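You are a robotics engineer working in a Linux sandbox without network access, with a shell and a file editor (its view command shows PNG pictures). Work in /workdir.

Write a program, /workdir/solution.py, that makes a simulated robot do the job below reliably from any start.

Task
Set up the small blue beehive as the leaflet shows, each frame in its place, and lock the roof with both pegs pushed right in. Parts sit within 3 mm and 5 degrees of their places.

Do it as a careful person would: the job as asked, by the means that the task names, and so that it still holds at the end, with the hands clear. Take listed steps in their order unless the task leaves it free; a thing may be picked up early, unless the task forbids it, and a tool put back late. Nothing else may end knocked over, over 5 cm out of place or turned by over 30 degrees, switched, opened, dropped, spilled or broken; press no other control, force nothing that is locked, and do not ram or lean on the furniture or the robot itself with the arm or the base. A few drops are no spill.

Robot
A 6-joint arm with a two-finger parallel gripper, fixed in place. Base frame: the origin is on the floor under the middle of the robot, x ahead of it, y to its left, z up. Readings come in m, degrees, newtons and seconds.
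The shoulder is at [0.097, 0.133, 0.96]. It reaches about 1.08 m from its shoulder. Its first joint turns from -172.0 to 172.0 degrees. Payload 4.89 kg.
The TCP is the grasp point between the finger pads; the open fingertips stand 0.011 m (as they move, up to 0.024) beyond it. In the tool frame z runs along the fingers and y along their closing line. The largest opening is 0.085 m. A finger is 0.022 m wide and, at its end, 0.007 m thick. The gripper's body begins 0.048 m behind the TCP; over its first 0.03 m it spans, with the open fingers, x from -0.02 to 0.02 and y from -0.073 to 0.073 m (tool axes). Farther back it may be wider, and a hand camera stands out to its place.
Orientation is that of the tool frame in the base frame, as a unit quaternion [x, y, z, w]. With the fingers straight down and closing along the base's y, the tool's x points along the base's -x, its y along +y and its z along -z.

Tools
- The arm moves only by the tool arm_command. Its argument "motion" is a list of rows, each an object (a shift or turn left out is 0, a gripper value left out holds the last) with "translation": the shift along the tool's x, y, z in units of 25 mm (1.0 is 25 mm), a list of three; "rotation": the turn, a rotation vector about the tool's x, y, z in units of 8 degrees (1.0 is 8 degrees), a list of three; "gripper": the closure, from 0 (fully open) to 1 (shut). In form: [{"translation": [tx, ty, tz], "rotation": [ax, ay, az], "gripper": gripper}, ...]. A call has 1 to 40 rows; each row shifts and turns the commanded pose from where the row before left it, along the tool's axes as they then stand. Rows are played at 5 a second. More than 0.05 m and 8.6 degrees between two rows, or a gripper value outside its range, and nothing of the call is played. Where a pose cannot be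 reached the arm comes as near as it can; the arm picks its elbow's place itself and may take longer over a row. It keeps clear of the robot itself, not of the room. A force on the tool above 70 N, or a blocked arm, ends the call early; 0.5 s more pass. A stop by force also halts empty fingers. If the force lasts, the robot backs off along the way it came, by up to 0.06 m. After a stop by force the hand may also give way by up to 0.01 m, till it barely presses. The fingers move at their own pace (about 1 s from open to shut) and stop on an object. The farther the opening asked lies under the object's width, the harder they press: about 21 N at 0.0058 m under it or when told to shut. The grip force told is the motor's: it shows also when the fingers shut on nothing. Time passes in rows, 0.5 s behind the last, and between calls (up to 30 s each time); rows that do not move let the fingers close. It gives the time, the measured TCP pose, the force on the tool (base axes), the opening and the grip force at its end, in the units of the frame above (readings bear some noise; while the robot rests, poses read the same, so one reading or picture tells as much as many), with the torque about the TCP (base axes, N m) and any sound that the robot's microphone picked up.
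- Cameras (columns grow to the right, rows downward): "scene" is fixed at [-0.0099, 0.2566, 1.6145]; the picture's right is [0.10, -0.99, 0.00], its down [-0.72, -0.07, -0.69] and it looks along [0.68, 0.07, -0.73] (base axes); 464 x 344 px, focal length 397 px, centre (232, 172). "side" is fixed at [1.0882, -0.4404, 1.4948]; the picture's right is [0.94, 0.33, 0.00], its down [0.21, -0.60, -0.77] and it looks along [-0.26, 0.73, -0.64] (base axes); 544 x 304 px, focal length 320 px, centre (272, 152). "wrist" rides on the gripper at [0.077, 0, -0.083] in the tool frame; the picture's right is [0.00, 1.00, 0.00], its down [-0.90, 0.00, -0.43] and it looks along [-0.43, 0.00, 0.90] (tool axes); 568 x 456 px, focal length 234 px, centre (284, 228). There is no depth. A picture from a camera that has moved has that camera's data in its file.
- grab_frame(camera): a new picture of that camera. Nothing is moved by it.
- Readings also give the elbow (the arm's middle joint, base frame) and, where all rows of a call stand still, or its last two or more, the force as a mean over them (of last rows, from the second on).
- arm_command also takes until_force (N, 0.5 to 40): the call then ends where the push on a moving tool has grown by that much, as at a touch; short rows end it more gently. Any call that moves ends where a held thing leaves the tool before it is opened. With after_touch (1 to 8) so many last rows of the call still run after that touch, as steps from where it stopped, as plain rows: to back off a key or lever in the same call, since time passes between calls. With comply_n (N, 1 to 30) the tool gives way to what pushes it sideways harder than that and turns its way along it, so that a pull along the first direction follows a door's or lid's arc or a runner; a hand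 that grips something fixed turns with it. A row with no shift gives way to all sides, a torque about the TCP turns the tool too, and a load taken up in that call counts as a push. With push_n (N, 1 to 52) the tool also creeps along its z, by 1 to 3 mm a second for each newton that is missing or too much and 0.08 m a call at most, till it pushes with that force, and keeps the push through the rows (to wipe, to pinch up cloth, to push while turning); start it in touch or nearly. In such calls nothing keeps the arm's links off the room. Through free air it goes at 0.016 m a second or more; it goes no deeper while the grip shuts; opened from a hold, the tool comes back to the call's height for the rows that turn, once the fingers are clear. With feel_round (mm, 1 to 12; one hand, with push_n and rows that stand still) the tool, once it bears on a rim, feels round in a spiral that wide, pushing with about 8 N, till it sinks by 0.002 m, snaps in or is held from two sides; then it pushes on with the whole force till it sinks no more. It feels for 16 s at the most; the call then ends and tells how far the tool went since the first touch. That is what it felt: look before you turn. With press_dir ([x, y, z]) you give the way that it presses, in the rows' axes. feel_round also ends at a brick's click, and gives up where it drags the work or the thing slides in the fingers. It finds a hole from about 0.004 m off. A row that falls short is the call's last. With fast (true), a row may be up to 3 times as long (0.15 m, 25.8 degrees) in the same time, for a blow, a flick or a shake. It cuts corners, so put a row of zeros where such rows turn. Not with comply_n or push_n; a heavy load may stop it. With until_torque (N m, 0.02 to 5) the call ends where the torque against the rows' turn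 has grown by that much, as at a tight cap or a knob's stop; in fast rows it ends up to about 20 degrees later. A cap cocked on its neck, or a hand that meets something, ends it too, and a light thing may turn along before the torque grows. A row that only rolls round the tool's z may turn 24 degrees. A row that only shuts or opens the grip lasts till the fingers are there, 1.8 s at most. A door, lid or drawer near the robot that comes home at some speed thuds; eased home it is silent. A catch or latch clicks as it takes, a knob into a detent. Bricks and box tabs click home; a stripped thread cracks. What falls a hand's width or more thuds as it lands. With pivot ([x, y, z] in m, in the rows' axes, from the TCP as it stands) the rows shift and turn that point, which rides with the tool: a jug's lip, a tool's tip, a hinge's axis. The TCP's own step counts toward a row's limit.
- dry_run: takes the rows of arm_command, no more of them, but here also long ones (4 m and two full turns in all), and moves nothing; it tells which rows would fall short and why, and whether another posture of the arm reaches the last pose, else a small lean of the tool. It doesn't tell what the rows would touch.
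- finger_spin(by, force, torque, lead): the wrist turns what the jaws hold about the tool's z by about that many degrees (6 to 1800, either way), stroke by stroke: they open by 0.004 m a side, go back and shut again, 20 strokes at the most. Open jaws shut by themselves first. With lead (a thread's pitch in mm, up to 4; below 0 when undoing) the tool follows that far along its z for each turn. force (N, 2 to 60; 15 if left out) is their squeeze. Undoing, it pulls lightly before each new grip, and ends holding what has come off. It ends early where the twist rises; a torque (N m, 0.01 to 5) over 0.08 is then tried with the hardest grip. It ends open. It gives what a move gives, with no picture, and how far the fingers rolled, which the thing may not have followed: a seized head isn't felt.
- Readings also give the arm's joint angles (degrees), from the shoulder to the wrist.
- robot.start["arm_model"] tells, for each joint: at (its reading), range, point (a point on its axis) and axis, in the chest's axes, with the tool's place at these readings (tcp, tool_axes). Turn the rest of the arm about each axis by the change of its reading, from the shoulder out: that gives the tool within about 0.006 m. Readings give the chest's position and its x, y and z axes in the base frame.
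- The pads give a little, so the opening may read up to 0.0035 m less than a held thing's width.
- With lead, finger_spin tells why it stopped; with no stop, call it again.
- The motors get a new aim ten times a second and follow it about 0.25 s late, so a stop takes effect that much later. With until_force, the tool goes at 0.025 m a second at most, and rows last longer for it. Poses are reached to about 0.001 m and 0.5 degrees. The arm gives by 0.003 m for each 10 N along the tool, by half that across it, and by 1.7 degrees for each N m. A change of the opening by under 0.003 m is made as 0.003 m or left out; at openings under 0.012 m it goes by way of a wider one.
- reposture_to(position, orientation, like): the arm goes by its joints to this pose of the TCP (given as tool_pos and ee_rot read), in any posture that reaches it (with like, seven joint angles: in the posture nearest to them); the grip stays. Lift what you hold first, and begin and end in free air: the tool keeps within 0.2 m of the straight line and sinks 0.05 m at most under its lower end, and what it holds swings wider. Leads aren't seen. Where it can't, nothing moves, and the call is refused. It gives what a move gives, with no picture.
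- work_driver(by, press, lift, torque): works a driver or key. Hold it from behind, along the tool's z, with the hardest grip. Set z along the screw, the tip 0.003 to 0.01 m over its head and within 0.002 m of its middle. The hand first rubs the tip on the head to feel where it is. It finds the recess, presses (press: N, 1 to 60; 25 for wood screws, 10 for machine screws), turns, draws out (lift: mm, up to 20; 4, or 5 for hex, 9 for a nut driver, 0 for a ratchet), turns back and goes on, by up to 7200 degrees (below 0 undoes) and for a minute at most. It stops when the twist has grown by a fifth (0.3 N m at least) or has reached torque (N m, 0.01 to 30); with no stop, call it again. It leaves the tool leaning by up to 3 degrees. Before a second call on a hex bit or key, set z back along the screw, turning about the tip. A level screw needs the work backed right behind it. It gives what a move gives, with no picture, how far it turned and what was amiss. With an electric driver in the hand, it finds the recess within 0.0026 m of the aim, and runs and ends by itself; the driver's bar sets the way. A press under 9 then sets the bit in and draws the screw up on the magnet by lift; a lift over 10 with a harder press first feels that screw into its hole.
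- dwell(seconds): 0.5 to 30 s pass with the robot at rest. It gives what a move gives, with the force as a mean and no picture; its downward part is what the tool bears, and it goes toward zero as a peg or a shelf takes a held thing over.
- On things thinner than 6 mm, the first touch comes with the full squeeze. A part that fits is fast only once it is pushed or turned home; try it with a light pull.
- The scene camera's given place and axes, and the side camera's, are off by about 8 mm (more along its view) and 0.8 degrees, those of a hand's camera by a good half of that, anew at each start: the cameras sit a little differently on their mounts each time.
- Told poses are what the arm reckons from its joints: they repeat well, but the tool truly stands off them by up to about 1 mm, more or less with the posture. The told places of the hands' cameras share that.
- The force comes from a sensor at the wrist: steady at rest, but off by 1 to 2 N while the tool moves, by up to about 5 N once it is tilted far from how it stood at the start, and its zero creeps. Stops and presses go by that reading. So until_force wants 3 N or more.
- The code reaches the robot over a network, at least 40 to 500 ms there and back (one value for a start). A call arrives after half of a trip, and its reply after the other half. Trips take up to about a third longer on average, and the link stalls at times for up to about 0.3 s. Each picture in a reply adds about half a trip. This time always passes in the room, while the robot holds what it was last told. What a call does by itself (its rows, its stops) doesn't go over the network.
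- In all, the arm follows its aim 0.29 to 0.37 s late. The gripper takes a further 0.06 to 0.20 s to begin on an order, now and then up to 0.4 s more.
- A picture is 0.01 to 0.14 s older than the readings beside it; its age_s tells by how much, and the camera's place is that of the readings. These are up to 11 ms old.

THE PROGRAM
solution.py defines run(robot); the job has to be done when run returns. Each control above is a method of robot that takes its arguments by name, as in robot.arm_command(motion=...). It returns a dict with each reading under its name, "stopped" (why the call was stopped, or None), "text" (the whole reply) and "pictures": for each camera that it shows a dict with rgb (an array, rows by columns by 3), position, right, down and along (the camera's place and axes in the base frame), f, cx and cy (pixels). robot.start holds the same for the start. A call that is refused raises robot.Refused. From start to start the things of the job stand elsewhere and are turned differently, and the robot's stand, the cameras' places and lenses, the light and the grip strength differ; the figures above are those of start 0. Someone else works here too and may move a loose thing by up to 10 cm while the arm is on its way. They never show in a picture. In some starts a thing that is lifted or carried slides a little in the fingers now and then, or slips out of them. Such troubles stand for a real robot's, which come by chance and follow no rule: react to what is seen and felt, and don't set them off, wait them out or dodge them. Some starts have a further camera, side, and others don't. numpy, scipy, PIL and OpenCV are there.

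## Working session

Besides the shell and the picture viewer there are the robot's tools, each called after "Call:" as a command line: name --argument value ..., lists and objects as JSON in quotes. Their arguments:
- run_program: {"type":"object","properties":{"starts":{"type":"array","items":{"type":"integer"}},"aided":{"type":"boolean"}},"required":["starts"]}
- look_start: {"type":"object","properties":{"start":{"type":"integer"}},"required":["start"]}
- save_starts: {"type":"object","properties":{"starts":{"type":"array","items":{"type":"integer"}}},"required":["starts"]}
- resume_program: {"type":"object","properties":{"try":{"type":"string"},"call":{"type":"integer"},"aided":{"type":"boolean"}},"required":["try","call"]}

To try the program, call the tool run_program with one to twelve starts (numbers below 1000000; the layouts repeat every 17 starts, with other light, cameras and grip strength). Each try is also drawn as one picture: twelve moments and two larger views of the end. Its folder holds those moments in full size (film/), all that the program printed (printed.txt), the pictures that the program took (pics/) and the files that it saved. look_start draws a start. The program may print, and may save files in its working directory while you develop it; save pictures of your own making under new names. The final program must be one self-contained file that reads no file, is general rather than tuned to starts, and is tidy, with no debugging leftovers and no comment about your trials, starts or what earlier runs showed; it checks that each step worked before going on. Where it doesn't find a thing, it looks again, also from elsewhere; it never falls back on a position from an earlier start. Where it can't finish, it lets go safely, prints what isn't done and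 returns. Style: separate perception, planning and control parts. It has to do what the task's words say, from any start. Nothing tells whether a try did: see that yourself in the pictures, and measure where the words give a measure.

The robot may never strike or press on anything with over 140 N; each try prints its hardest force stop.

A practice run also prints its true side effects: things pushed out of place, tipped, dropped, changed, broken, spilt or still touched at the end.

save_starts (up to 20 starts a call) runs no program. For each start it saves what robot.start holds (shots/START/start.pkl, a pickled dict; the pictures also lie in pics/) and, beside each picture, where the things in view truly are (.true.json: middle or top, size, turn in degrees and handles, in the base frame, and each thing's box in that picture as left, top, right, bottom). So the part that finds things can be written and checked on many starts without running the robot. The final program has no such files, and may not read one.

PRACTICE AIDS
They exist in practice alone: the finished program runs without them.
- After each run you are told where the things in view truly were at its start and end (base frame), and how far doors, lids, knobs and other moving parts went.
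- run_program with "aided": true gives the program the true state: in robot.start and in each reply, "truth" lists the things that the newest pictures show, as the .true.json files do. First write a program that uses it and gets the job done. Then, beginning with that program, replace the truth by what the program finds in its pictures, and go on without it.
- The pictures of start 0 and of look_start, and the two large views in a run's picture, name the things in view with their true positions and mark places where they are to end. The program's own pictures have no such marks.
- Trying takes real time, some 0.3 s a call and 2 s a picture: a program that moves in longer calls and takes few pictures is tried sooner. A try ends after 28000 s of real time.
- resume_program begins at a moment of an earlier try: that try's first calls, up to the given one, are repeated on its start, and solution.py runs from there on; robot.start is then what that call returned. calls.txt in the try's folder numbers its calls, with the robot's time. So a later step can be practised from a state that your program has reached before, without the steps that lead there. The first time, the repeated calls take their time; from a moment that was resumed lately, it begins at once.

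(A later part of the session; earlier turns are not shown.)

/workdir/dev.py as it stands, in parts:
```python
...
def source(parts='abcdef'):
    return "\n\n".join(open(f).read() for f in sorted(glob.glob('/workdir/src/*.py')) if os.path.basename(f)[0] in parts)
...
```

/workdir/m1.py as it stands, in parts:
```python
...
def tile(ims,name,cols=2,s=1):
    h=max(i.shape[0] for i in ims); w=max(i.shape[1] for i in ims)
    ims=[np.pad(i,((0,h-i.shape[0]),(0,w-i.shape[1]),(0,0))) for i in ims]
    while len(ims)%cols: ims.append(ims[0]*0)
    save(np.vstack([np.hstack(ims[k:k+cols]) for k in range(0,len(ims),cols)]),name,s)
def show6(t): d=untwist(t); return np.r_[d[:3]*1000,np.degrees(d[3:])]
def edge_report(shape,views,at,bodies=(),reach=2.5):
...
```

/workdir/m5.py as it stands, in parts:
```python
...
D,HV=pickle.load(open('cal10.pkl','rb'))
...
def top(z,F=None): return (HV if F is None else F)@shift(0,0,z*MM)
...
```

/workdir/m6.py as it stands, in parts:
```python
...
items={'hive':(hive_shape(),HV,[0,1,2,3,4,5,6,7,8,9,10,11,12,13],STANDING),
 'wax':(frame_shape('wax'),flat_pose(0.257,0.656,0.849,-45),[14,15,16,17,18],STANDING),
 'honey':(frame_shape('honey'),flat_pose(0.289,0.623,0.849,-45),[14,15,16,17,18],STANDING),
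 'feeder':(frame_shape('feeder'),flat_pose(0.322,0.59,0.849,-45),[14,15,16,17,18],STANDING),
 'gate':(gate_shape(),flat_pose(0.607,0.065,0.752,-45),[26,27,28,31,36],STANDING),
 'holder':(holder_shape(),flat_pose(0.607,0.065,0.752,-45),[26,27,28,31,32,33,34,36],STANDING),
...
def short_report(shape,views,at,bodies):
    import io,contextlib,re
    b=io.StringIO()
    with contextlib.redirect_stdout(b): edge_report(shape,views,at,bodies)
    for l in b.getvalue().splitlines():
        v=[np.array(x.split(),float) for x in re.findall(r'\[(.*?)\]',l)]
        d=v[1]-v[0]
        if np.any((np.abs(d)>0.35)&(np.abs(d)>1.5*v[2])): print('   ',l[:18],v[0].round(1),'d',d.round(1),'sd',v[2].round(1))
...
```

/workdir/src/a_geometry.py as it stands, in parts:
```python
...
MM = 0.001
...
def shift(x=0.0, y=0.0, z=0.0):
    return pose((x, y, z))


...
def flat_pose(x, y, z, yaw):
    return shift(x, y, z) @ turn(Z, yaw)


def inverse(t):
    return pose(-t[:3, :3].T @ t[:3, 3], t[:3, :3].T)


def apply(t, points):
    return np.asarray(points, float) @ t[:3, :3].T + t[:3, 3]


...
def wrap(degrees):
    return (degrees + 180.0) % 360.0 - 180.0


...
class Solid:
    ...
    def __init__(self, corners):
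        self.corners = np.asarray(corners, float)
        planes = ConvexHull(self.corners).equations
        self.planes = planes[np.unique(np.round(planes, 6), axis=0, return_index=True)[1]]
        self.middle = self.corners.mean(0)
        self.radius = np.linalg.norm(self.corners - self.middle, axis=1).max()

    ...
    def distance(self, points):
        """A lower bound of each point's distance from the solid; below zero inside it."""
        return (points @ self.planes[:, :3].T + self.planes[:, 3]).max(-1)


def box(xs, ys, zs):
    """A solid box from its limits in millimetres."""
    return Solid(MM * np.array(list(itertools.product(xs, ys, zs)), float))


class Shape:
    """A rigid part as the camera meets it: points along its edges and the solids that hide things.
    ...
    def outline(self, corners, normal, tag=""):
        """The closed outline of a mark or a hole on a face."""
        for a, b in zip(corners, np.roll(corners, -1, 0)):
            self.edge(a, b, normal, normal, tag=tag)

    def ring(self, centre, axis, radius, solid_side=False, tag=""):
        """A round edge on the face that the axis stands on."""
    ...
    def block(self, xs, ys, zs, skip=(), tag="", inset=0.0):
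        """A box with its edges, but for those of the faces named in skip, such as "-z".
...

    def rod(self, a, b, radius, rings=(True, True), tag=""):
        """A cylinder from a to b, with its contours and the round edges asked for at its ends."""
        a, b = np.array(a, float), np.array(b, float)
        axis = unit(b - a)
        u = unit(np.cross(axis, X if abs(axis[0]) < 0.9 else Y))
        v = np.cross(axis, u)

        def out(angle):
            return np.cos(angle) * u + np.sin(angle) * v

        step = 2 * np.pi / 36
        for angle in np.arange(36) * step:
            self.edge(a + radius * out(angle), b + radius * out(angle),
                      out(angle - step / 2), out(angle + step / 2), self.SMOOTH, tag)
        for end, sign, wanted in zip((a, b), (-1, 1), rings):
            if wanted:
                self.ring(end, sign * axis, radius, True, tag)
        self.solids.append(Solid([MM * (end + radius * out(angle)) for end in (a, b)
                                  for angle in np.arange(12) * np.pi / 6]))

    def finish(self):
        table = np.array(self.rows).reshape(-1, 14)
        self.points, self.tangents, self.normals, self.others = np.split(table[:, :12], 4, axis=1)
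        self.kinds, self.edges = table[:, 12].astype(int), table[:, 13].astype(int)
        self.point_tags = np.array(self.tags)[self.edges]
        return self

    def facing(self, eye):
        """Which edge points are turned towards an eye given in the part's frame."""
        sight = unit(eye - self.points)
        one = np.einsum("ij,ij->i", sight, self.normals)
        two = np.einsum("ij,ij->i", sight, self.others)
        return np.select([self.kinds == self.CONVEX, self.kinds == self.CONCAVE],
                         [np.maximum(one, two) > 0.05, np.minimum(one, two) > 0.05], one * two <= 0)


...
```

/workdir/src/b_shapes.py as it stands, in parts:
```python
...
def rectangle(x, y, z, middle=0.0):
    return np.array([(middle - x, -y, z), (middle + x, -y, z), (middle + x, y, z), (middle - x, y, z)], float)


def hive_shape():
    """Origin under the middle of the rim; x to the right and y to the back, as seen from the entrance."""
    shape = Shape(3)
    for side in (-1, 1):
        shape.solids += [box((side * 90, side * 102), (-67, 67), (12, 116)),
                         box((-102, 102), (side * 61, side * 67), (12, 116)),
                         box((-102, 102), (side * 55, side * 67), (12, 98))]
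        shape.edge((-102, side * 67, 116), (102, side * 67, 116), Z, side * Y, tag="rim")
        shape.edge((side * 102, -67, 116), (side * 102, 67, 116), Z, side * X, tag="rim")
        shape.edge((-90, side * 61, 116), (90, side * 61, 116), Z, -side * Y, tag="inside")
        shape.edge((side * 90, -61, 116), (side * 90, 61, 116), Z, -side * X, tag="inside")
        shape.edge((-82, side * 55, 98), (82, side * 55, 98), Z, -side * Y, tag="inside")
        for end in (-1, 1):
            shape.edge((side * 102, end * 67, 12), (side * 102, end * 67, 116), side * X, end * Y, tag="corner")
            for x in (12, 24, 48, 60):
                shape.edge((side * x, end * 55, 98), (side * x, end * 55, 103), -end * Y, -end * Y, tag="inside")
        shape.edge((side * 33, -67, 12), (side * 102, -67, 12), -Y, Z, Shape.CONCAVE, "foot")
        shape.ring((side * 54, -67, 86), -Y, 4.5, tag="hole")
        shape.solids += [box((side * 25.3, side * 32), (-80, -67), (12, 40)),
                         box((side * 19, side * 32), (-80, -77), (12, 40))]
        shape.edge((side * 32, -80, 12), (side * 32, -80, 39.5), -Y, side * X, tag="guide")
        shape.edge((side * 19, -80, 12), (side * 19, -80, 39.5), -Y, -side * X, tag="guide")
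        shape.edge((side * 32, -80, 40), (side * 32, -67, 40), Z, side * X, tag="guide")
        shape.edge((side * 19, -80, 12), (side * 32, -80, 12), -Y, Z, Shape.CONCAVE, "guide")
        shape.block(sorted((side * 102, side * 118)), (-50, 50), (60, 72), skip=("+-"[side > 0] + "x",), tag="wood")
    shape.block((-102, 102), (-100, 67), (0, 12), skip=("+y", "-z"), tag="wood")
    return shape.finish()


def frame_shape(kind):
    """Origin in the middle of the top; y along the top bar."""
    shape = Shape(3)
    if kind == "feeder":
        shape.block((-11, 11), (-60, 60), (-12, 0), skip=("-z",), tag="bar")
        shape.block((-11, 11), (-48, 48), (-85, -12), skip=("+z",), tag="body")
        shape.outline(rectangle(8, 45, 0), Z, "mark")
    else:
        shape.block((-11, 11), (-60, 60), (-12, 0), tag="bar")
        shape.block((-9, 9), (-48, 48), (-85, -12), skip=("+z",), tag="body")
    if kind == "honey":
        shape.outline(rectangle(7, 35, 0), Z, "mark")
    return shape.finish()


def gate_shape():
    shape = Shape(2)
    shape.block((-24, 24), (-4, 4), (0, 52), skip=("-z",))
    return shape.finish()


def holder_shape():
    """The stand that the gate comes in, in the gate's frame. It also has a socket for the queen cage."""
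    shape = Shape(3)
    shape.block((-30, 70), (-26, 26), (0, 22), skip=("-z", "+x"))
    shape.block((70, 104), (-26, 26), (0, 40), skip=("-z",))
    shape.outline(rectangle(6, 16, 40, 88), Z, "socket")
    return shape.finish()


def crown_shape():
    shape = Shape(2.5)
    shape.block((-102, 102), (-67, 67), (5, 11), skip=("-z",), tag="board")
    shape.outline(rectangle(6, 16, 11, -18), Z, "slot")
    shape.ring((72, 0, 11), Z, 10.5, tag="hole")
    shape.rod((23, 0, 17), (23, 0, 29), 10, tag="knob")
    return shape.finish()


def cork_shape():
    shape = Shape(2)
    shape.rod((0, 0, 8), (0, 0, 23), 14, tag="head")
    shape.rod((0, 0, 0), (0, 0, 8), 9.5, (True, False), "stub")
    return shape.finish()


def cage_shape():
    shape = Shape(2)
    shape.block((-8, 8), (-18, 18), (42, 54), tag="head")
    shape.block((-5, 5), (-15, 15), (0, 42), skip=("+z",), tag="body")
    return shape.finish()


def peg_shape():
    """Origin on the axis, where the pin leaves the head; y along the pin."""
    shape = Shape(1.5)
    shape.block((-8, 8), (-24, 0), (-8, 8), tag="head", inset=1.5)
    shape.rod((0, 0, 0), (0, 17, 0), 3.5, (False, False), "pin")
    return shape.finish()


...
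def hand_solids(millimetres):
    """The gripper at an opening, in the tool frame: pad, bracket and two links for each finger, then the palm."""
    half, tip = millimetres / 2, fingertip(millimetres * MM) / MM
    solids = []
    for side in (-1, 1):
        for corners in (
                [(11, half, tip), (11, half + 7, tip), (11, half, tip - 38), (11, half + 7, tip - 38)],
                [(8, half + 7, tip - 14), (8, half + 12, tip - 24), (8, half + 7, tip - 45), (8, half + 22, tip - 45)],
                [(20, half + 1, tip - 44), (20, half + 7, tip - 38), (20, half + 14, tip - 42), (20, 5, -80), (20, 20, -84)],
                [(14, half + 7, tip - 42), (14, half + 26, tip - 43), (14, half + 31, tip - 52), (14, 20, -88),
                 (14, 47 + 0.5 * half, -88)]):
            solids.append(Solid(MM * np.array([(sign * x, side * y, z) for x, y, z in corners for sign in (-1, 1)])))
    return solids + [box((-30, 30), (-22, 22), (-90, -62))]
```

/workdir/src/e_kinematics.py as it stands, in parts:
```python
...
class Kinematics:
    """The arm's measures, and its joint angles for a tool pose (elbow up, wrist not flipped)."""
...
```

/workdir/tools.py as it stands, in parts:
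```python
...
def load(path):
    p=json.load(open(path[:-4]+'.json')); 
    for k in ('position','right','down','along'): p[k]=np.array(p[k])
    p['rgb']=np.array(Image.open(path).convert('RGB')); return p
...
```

View /workdir/v/o.png

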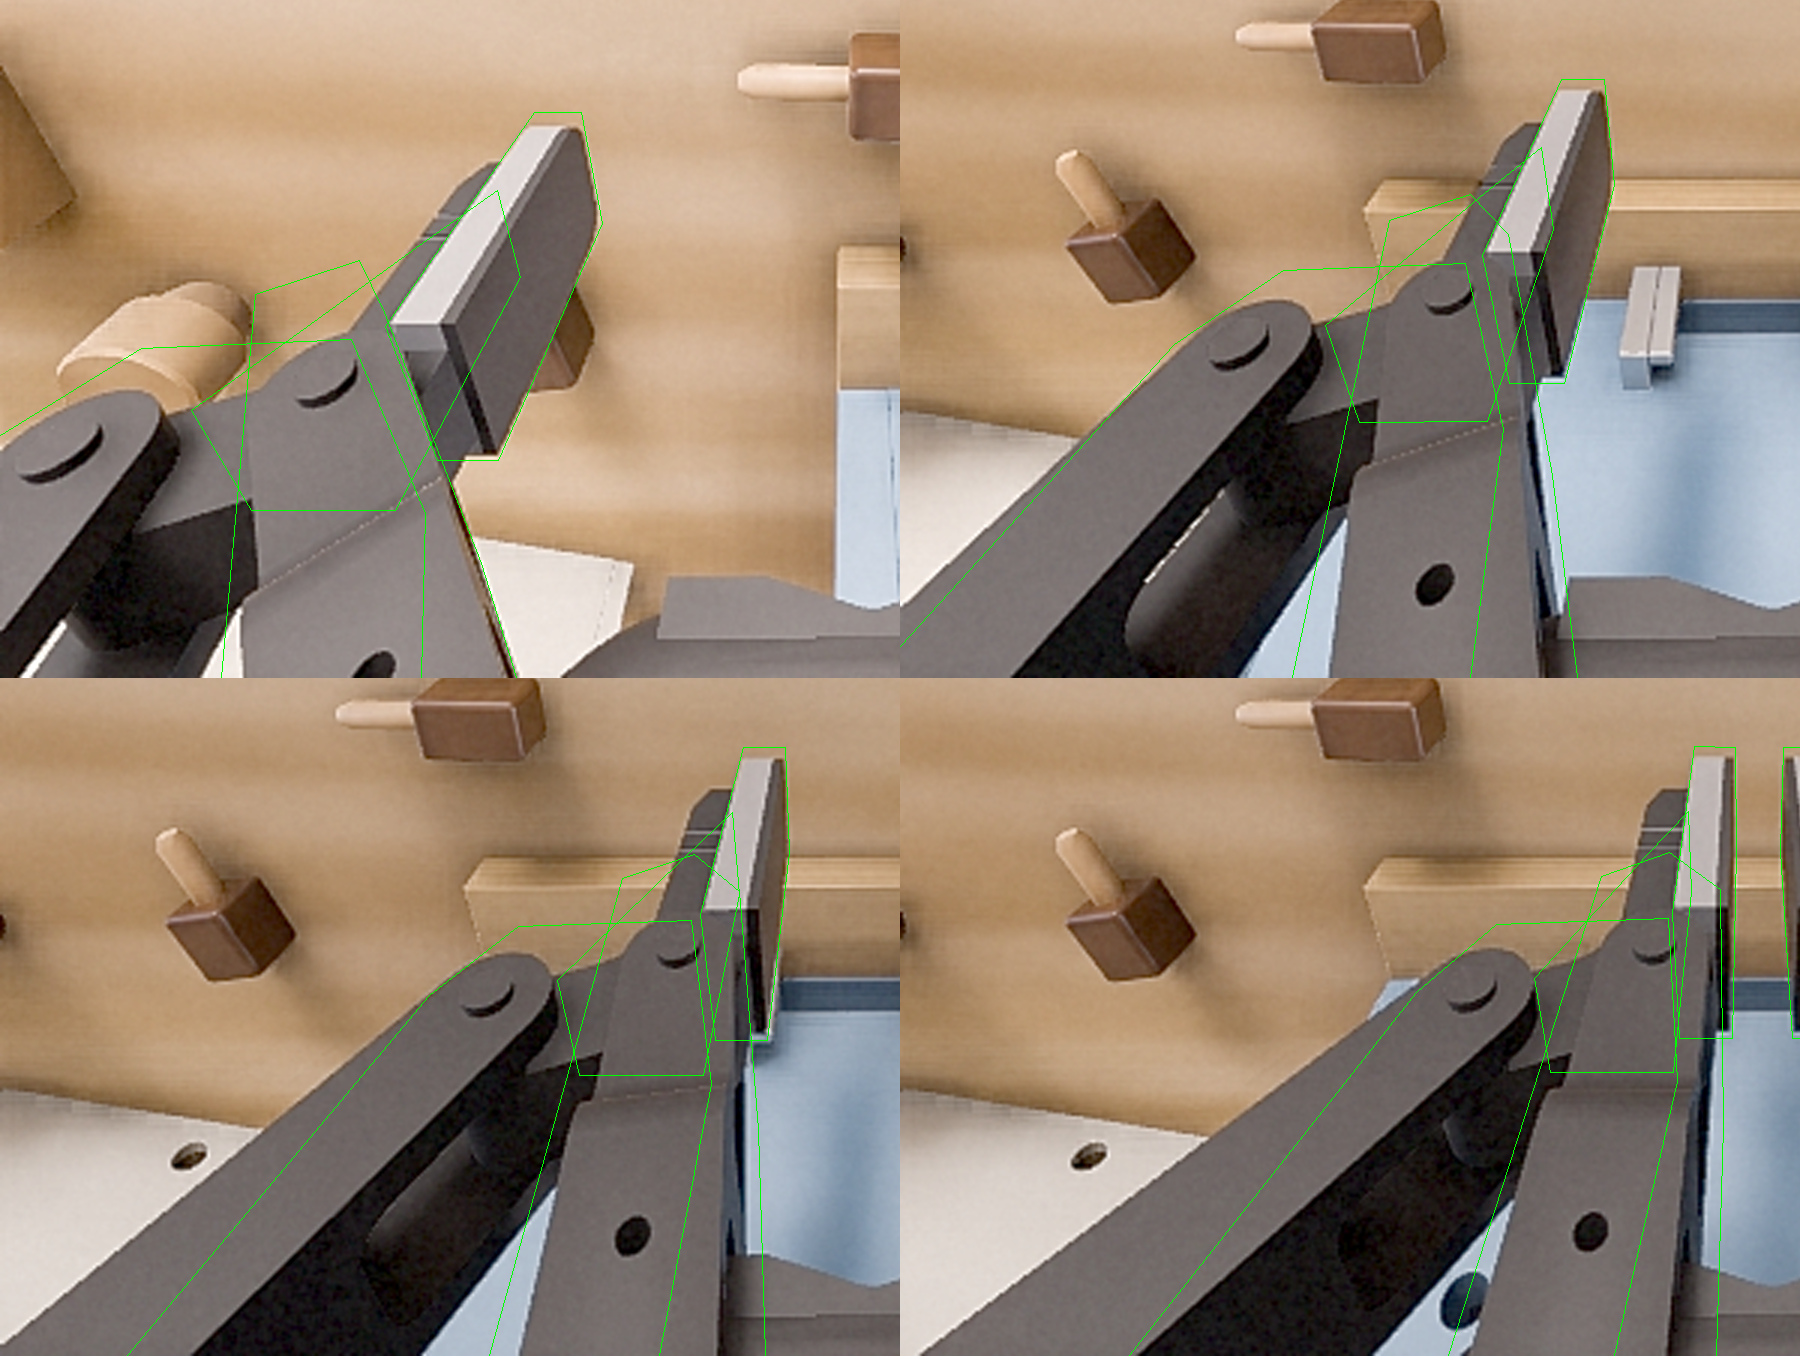

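```bash
cd /workdir && python - <<'EOF'
s=open('src/b_shapes.py').read()
s=s.replace("[(8, half + 7, tip - 14), (8, half + 12, tip - 24), (8, half + 7, tip - 45), (8, half + 22, tip - 45)]","[(7.5, half + 7, tip - 5), (7.5, half + 14, tip - 7), (7.5, half + 7, tip - 45), (7.5, half + 15, tip - 45)]")
s=s.replace("[(20, half + 1, tip - 44), (20, half + 7, tip - 38), (20, half + 14, tip - 42), (20, 5, -80), (20, 20, -84)]","[(20, half + 2, tip - 46), (20, half + 7, tip - 41), (20, half + 14, tip - 45), (20, 5, -80), (20, 20, -84)]")
s=s.replace("(14, 47 + 0.5 * half, -88)","(14, 56 + 0.4 * half, -88)").replace("(14, half + 7, tip - 42), (14, half + 26, tip - 43)","(14, half + 7, tip - 45), (14, half + 25, tip - 44)")
open('src/b_shapes.py','w').write(s)
EOF
cat > lay.py <<'EOF'
from m1 import *
import glob
exec(source('e'))
LAY={};START={}
for k in range(17):
    d={}
    for f in sorted(glob.glob(f'shots/{k}/pics/*.true.json')):
        t=json.load(open(f)); t=t if isinstance(t,list) else t.get('things',t)
        for o in t: d[(o['name'],tuple(o['centre']))]=o
    LAY[k]=list(d.values()); START[k]=pickle.load(open(f'shots/{k}/start.pkl','rb'))
if __name__=='__main__':
  for k in range(17):
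    kin=Kinematics(START[k]); h=[o for o in LAY[k] if o['name']=='hive body'][0]
    H=flat_pose(*h['centre'][:2],0.752,h['yaw'])@shift(0,0.0165,0)
    out=f'{k:2d} foot {kin.foot.round(2)} hive {H[0,3]:.2f},{H[1,3]:.2f} '
    for o in sorted(LAY[k],key=lambda o:o['name']):
        n={'hive roof':'roof','queen cage':'cage','crown board':'crown','cork bung':'cork','roof peg':'peg'}.get(o['name'])
        if n:
            p=apply(inverse(H),o['centre'])*1000; v=np.array(o['centre'])-kin.foot
            out+=f"| {n} {p[0]:.0f},{p[1]:.0f} {wrap(o['yaw']+45):.0f}"+(f" r{np.hypot(*v[:2]):.2f} rel{wrap(o['yaw']-np.degrees(np.arctan2(v[1],v[0]))):.0f}" if n in('roof','cage') else '')+(f" T{o['tilt']}" if o['tilt'] else '')
    print(out)
EOF
python lay.py
```

```text
Traceback (most recent call last):
  File "/workdir/lay.py", line 13, in <module>
    kin=Kinematics(START[k]); h=[o for o in LAY[k] if o['name']=='hive body'][0]
                                ~~~~~~~~~~~~~~~~~~~~~~~~~~~~~~~~~~~~~~~~~~~~~^^^
IndexError: list index out of range
```

```bash
cd /workdir && sed -i "s/h=\[o for o in LAY\[k\] if o\['name'\]=='hive body'\]\[0\]/h=([o for o in LAY[k] if o['name']=='hive body'] or [dict(centre=np.array([o for o in LAY[k] if o['name']=='hive board'][0]['centre'])+[0.027,0.027,0],yaw=-45)])[0]/" lay.py && python lay.py; python - <<'EOF'
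from lay import *
for k in range(17): print(k,len(LAY[k]),list(START[k]['pictures']),'hive body' in [o['name'] for o in LAY[k]],START[k]['tool_pos'],end='; ')
tile([cv2.resize(START[k]['pictures']['scene']['rgb'],(340,255),interpolation=cv2.INTER_AREA) for k in range(17)],'v/o.png',cols=5)
EOF
```

```text
0 12 ['scene', 'wrist', 'side'] False [0.576, -0.0059, 1.0976]; 1 12 ['scene', 'wrist', 'side'] False [0.5185, 0.0674, 1.0903]; 2 14 ['scene', 'wrist', 'side'] True [0.5321, 0.1765, 1.0758]; 3 14 ['scene', 'wrist', 'side'] True [0.5871, -0.0213, 1.037]; 4 12 ['scene', 'wrist', 'side'] False [0.1625, 0.4386, 1.1124]; 5 12 ['scene', 'wrist', 'side'] False [0.2599, 0.5653, 1.0868]; 6 12 ['scene', 'wrist', 'side'] False [0.5214, -0.0676, 1.0472]; 7 13 ['scene', 'wrist', 'side'] True [0.5449, 0.1304, 1.1086]; 8 12 ['scene', 'wrist', 'side'] False [0.1481, 0.5322, 1.0777]; 9 13 ['scene', 'wrist', 'side'] True [0.5343, 0.1692, 1.1062]; 10 14 ['scene', 'wrist', 'side'] True [0.3523, 0.5299, 1.0562]; 11 12 ['scene', 'wrist', 'side'] False [0.2062, 0.5176, 1.0701]; 12 12 ['scene', 'wrist', 'side'] False [0.0525, 0.5617, 1.0813]; 13 14 ['scene', 'wrist', 'side'] True [0.4399, 0.322, 1.0676]; 14 12 ['scene', 'wrist', 'side'] False [0.2087, 0.5268, 1.0757]; 15 12 ['scene', 'wrist', 'side'] False [0.094, 0.4378, 1.1338]; 16 12 ['scene', 'wrist', 'side'] False [0.2718, 0.4578, 1.0874]; Traceback (most recent call last):
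  File "/workdir/lay.py", line 13, in <module>
    kin=Kinematics(START[k]); h=([o for o in LAY[k] if o['name']=='hive body'] or [dict(centre=np.array([o for o in LAY[k] if o['name']=='hive board'][0]['centre'])+[0.027,0.027,0],yaw=-45)])[0]
                                                                                                        ~~~~~~~~~~~~~~~~~~~~~~~~~~~~~~~~~~~~~~~~~~~~~~^^^
IndexError: list index out of range
```

View /workdir/v/o.png

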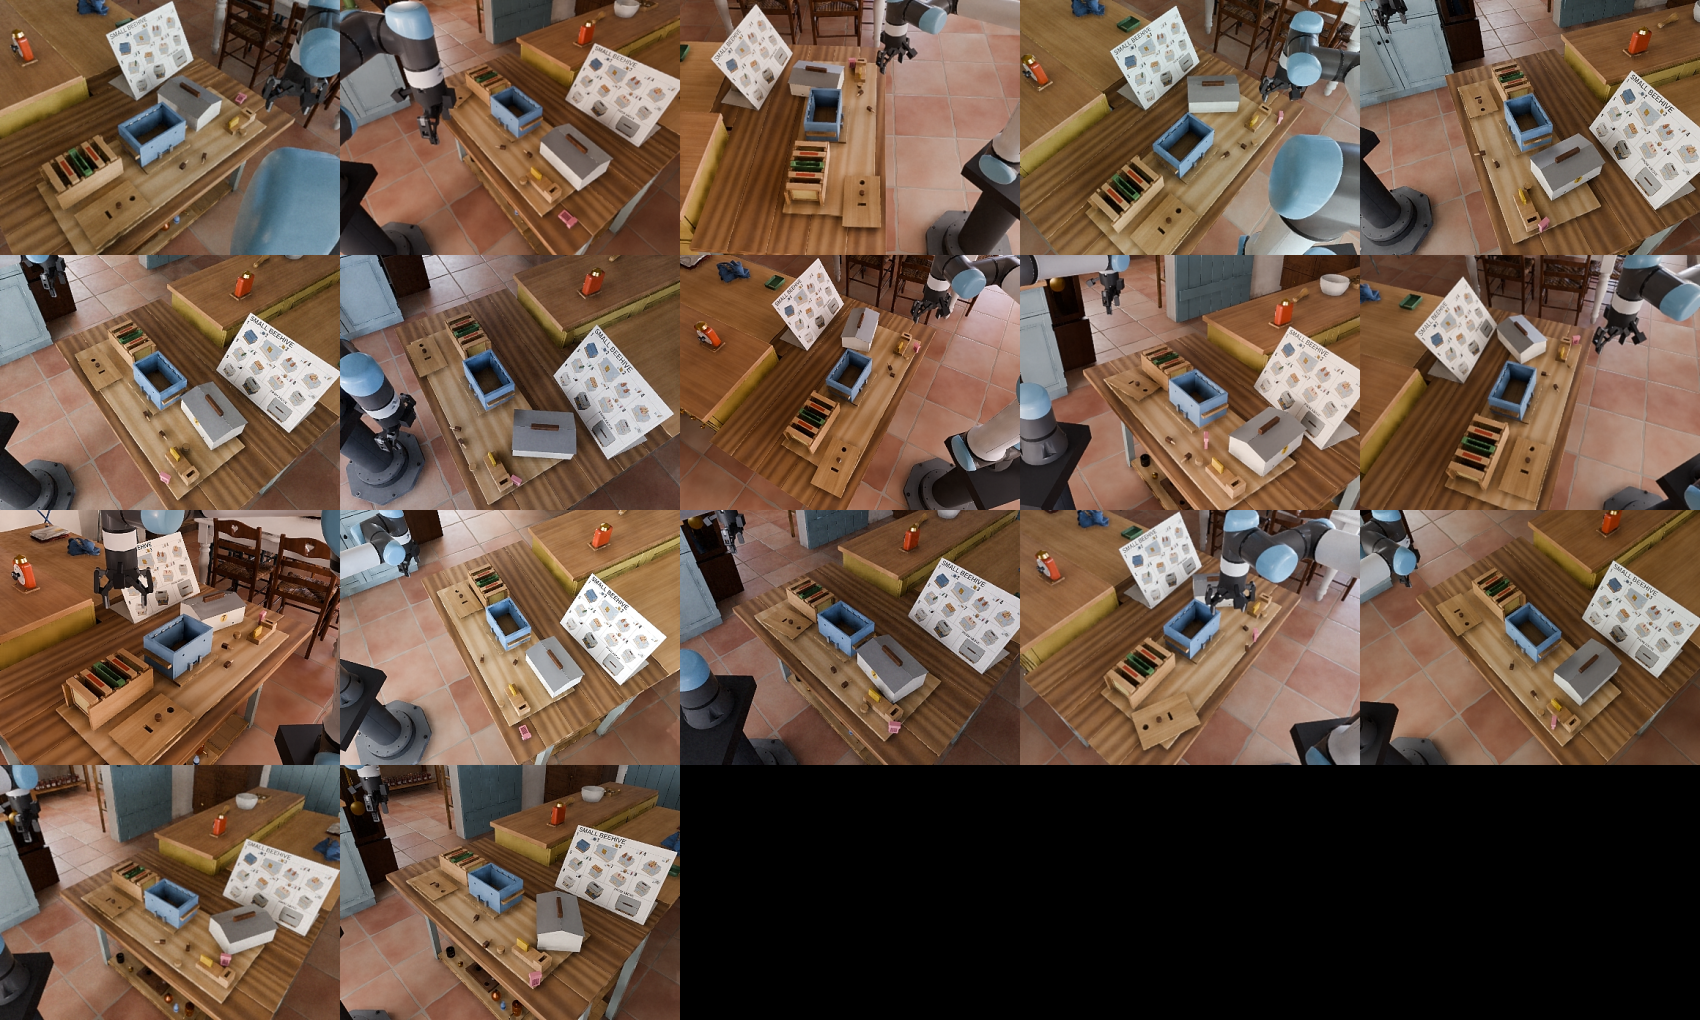

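```bash
cd /workdir && python - <<'EOF'
s=open('lay.py').read()
i=s.index("    kin=Kinematics(START[k]); h="); j=s.index("    out=f'{k:2d}")
s=s[:i]+"    kin=Kinematics(START[k]); H=hive_of(k)\n"+s[j:]
s=s.replace("if __name__","def hive_of(k):\n    g=[o for o in LAY[k] if o['name']=='entrance gate'][0]['centre']\n    return flat_pose(g[0]-0.124,g[1]+0.298,0.752,-45)@shift(0,0.0165,0)\nif __name__")
s=s.replace("""+(f" T{o['tilt']}" if""","""+(f" z{o['foot_top_z'][0]}" if o['foot_top_z'][0]<0.751 else '')+(f" T{o['tilt']}" if""")
open('lay.py','w').write(s)
EOF
python lay.py
```

```text
 0 foot [0.06 0.   0.96] hive 0.71,0.37 | cork 304,-186 150| crown -269,-144 0| roof 236,57 96 r0.89 rel35| cage 472,-36 -165 r0.96 rel149 z0.737 T86| peg 27,-149 -76| peg 98,-177 124
 1 foot [ 0.06 -0.    0.96] hive 0.67,0.48 | cork 284,-185 1| crown -368,-152 23| roof 326,31 177 r0.90 rel115| cage 478,-155 -178 r0.84 rel135 z0.737 T86| peg 94,-154 131| peg 190,-85 93
 2 foot [0.06 0.   0.96] hive 0.71,0.37 | cork 237,-142 -179| crown -361,-175 1| roof 230,59 -98 r0.89 rel-160| cage 380,-94 10 r0.85 rel-38| peg 87,-198 138| peg 187,-141 48
 3 foot [0.06 0.   0.96] hive 0.56,0.30 | cork 221,-194 122| crown -269,-144 0| roof 301,92 133 r0.80 rel77| cage 393,-213 -59 r0.64 rel-93| peg 93,-135 74| peg 180,-160 0
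 4 foot [0.06 0.   0.96] hive 0.74,0.41 | cork 259,-104 -177| crown -270,-144 0| roof 247,57 97 r0.94 rel35| cage 415,-111 20 r0.90 rel-27| peg 40,-225 171| peg 108,-180 102
 5 foot [ 0.06 -0.    0.96] hive 0.71,0.37 | cork 293,-82 -101| crown -247,-164 179| roof 255,78 -6 r0.92 rel-67| cage 344,-218 -64 r0.74 rel-107| peg 91,-127 -95| peg 203,-122 -84
 6 foot [ 0.06 -0.    0.96] hive 0.64,0.30 | cork 282,-211 138| crown -294,-179 -180| roof 310,72 -123 r0.86 rel-177| cage 404,-100 122 r0.79 rel81| peg 109,-207 139| peg 181,-207 -77
 7 foot [0.06 0.   0.96] hive 0.56,0.45 | cork 271,-190 -169| crown -381,-150 5| roof 305,102 -167 r0.85 rel127| cage 342,-214 149 r0.60 rel99| peg 136,-161 0| peg 177,-135 -42
 8 foot [0.06 0.   0.96] hive 0.53,0.34 | cork 235,-164 0| crown -290,-130 13| roof 313,70 96 r0.76 rel38| cage 182,-96 51 r0.55 rel-9| peg 96,-188 -75| peg 194,-190 -167
 9 foot [ 0.06 -0.    0.96] hive 0.71,0.45 | cork 251,-193 44| crown -269,-144 0| roof 320,82 53 r0.97 rel-9| cage 410,-183 28 r0.81 rel-19| peg 103,-165 128| peg 168,-96 -177
10 foot [0.06 0.   0.96] hive 0.49,0.37 | cork 253,-80 -50| crown -270,-145 0| roof 292,72 -17 r0.73 rel-80| cage 413,-96 -86 r0.66 rel-132| peg 98,-149 -92| peg 173,-92 -171
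11 foot [0.06 0.   0.96] hive 0.64,0.52 | cork 323,-207 -103| crown -285,-118 -177| roof 292,73 -178 r0.91 rel114| cage 470,-176 174 r0.79 rel125 z0.737 T86| peg 80,-180 55| peg 170,-48 31
12 foot [0.06 0.   0.96] hive 0.49,0.37 | cork 301,-192 160| crown -257,-130 10| roof 258,-10 -10 r0.64 rel-72| cage 419,-178 -51 r0.61 rel-92| peg 89,-155 79| peg 180,-161 0
13 foot [0.06 0.   0.96] hive 0.60,0.41 | cork 305,-180 -76| crown -349,-152 154| roof 283,70 -48 r0.83 rel-111| cage 156,-215 130 r0.52 rel68| peg 98,-212 -53| peg 185,-148 -15
14 foot [ 0.06 -0.    0.96] hive 0.67,0.48 | cork 276,-198 -147| crown -327,-164 -5| roof 276,49 -88 r0.90 rel-154| cage 342,-193 -141 r0.72 rel166| peg 39,-147 38| peg 207,-167 -95
15 foot [0.06 0.   0.96] hive 0.64,0.37 | cork 218,-205 15| crown -269,-144 0| roof 316,90 -117 r0.89 rel-176| cage 346,-83 119 r0.77 rel69| peg 91,-169 127| peg 192,-111 30
16 foot [ 0.06 -0.    0.96] hive 0.74,0.34 | cork 247,-195 -57| crown -269,-144 0| roof 311,39 131 r0.94 rel77| cage 416,-210 -28 r0.83 rel-66| peg 55,-157 -154| peg 187,-203 9
```

```bash
cd /workdir && python - <<'EOF'
s=open('src/a_geometry.py').read()
s=s.replace('''        planes = ConvexHull(self.corners).equations
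        self.planes = planes[np.unique(np.round(planes, 6), axis=0, return_index=True)[1]]
''','''        hull = ConvexHull(self.corners)
        self.planes = hull.equations[np.unique(np.round(hull.equations, 6), axis=0, return_index=True)[1]]
        self.triangles = self.corners[hull.simplices]
''')
s=s.replace('''        return (points @ self.planes[:, :3].T + self.planes[:, 3]).max(-1)
''','''        return (self.planes[:, :3] @ points.T + self.planes[:, 3:]).max(0)

    def surface(self, spacing):
        """The corners, and points all over the faces about this far apart."""
        points = [self.corners]
        for a, b, c in self.triangles:
            count = int(np.ceil(2 * np.linalg.norm([a - b, b - c, c - a], axis=1).max() / spacing))
            i, j = np.triu_indices(count + 1)
            points.append(a + np.outer(i / count, b - a) + np.outer(1 - j / count, c - a))
        points = np.vstack(points)
        cells = np.unique(np.floor(points / spacing).astype(int), axis=0, return_index=True)[1]
        return points[np.union1d(cells, np.arange(len(self.corners)))]
''')
s=s.replace('''        self.point_tags = np.array(self.tags)[self.edges]
''','''        self.point_tags = np.array(self.tags)[self.edges]
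        self.corners = np.vstack([solid.corners for solid in self.solids])
        self.middle = (self.corners.min(0) + self.corners.max(0)) / 2
        self.radius = np.linalg.norm(self.corners - self.middle, axis=1).max()
''')
s=s.replace('''    def facing(self, eye):''','''    @functools.cached_property
    def surface(self):
        return np.vstack([solid.surface(2.5 * self.spacing * MM) for solid in self.solids])

    def facing(self, eye):''')
s=s.replace('''    def rod(self, a, b, radius, rings=(True, True), tag=""):
        """A cylinder from a to b, with its contours and the round edges asked for at its ends."""''','''    def rod(self, a, b, radius, ends, tag=""):
        """A cylinder from a to b with its contours; ends gives the radius of each end's round edge, if it shows."""''')
s=s.replace('''        for end, sign, wanted in zip((a, b), (-1, 1), rings):
            if wanted:
                self.ring(end, sign * axis, radius, True, tag)''','''        for end, sign, end_radius in zip((a, b), (-1, 1), ends):
            if end_radius:
                self.ring(end, sign * axis, end_radius, True, tag)''')
open('src/a_geometry.py','w').write(s)

s=open('src/b_shapes.py').read()
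s=s.replace('shape.rod((23, 0, 17), (23, 0, 29), 10, tag="knob")','shape.rod((23, 0, 17.5), (23, 0, 28.5), 10, (9.7, 9.7), "knob")\n    shape.solids += [box((17, 29), (-6, 6), (11, 18)), box((-89, 89), (-60, 60), (0, 5))]')
s=s.replace('''    shape.rod((0, 0, 8), (0, 0, 23), 14, tag="head")
    shape.rod((0, 0, 0), (0, 0, 8), 9.5, (True, False), "stub")''','''    shape.rod((0, 0, 9), (0, 0, 23), 14, (13.8, 13), "head")
    shape.rod((0, 0, 0), (0, 0, 9), 9.3, (8.5, None), "stub")''')
s=s.replace('shape.block((-8, 8), (-18, 18), (42, 54), tag="head")','shape.block((-8, 8), (-18, 18), (42, 54), tag="head", inset=0.8)')
s=s.replace('''shape.rod((0, 0, 0), (0, 17, 0), 3.5, (False, False), "pin")''','''shape.rod((0, 0, 0), (0, 18, 0), 3.7, (None, None), "pin")
    shape.ring((0, 21, 0), Y, 2, True, "pin")
    shape.solids.append(box((-2, 2), (18, 21), (-2, 2)))''')
s=s.replace('shape.block((-30, 70), (-26, 26), (0, 22), skip=("-z", "+x"))\n    shape.block((70, 104), (-26, 26), (0, 40), skip=("-z",))\n    shape.outline(rectangle(6, 16, 40, 88), Z, "socket")','shape.block((-29, 71), (-26, 26), (0, 22), skip=("-z", "+x"))\n    shape.block((71, 106), (-26, 26), (0, 40), skip=("-z",))\n    shape.outline(rectangle(6, 16.2, 40, 89), Z, "socket")')
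s=s.replace('shape.outline(rectangle(8, 45, 0), Z, "mark")','shape.outline(rectangle(8, 45, -1), Z, "mark")')
s=s.replace('''def gate_shape():''','''def rack_shape():
    """The rack that the frames come in. Origin under its middle; x along the row of frames."""
    shape = Shape(4)
    for side in (-1, 1):
        shape.block((-115, 115), sorted((side * 55, side * 67)), (0, 85), skip=("-z",))
        shape.solids.append(box((-75, 75), (side * 55, side * 67), (85, 90)))
    return shape.finish()


def board_shape():
    """The board that the kit is laid out on. Origin in the middle of its top."""
    shape = Shape(8)
    shape.block((-420, 420), (-165, 165), (-12, 0), skip=("-z",))
    return shape.finish()


def gate_shape():''')
s=s.replace('(-50, 50), (60, 72), skip','(-51, 51), (58, 70), skip')
open('src/b_shapes.py','w').write(s)
EOF
cat > /tmp/t.py <<'EOF'
from m6 import *
items['rack']=(rack_shape(),flat_pose(0.322,0.59,0.752,-45),[14,15,16,17,18,19,20],STANDING)
items['board']=(board_shape(),HV@shift(0,-0.0547,0),[0,1,14,15,16,17,18,19,20,26,27,28,32,35,36],STANDING)
allb={k:(v[0].solids,v[1]) for k,v in items.items()}
for name in ('hive','rack','board','cork','crown','peg','cage','holder'):
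    shape,at,ns,free=items[name]; vs=[VS[n] for n in ns]; bodies=[b for k,b in allb.items() if k not in (name,'board')]
    f=fit(shape,vs,at,free,bodies=bodies); print(name,show6(inverse(at)@f.at),round(f.support,2))
    if name in('rack','board','cork'): short_report(shape,vs,f.at,bodies)
    if name=='hive':
        import io,contextlib
        b=io.StringIO()
        with contextlib.redirect_stdout(b): edge_report(shape,vs,f.at,bodies)
        print('\n'.join(l for l in b.getvalue().splitlines() if 'wood' in l))
EOF
cp /tmp/t.py t.py && python t.py
```

```text
hive [ 0.08  0.05  0.01  0.02 -0.02  0.  ] 0.88
 21 wood     dir x at [-110.  -51.   58.] -> [-110.    -53.31   58.39] sd [3.   2.13 1.49] 2 rms 0.24
 22 wood     dir x at [-110.  -51.   70.] -> [-110.    -53.06   70.83] sd [3.   2.27 1.41] 2 rms 0.28
 26 wood     dir y at [-118.    0.   70.] -> [-118.69   -0.     67.64] sd [0.15 3.   0.26] 3 rms 0.15
 27 wood     dir z at [-118.  -51.   64.] -> [-118.27  -50.99   64.  ] sd [0.21 3.   3.  ] 1 rms 0.28
 50 wood     dir x at [110. -51.  58.] -> [110.   -51.64  57.13] sd [3.   2.42 1.79] 1 rms 0.03
 51 wood     dir x at [110. -51.  70.] -> [110.   -52.74  70.72] sd [3.   2.12 1.32] 2 rms 0.25
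 53 wood     dir x at [110.  51.  70.] -> [110.    50.63  68.98] sd [3.   2.82 1.04] 1 rms 0.01
 55 wood     dir y at [118.   0.  70.] -> [118.2   -0.    67.78] sd [0.17 3.   0.35] 3 rms 0.44
 56 wood     dir z at [118. -51.  64.] -> [118.04 -51.    64.  ] sd [0.26 3.   3.  ] 1 rms 0.37
 58 wood     dir x at [   0. -100.   12.] -> [  -0.   -100.     12.86] sd [3.   0.13 0.22] 9 rms 0.27
 59 wood     dir y at [-102.   -16.5   12. ] -> [-101.86  -16.5    11.73] sd [0.19 3.   0.28] 9 rms 0.21
 60 wood     dir y at [102.  -16.5  12. ] -> [102.16 -16.5   11.46] sd [0.2  3.   0.31] 9 rms 0.34
 61 wood     dir z at [-102. -100.    6.] -> [-102.03  -99.56    6.  ] sd [0.16 0.2  3.  ] 5 rms 0.18
 62 wood     dir z at [ 102. -100.    6.] -> [102.26 -99.72   6.  ] sd [0.16 0.17 3.  ] 5 rms 0.11
rack [-0.98  0.64  0.02 -0.02  0.1   0.21] 0.61
      1          dir x [  0. -55.  85.] d [ 0.  -0.6 -0.2] sd [3.  0.1 0.2]
      2          dir y [-115.  -61.   85.] d [-0.3  0.  -0.4] sd [0.2 3.  0.2]
      7          dir z [115.  -55.   42.5] d [-0.9  0.6  0. ] sd [0.3 0.4 3. ]
      8          dir x [ 0. 55. 85.] d [-0.   0.4 -0. ] sd [3.  0.2 0.3]
board [ 0.44 -0.99 -0.67  0.34  0.06 -0.1 ] 0.91
      0          dir x [   0. -165.    0.] d [-0.  -0.1 -0.4] sd [3.  0.1 0.2]
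      3          dir y [420.   0.   0.] d [0.2 0.  0.6] sd [0.2 3.  0.4]
cork [ -0.41   0.71   0.32  -0.01  -0.01 -13.04] 0.91
crown [-0.16  0.65 -0.07 -0.04  0.02  0.21] 0.84
peg [-0.91  0.34 -0.05 -0.01 -0.02  0.18] 0.87
cage [-0.64  0.34 -0.19  0.07  0.06  0.01] 0.78
holder [ 0.51  0.28 -0.2  -0.03 -0.11  0.11] 0.82
```

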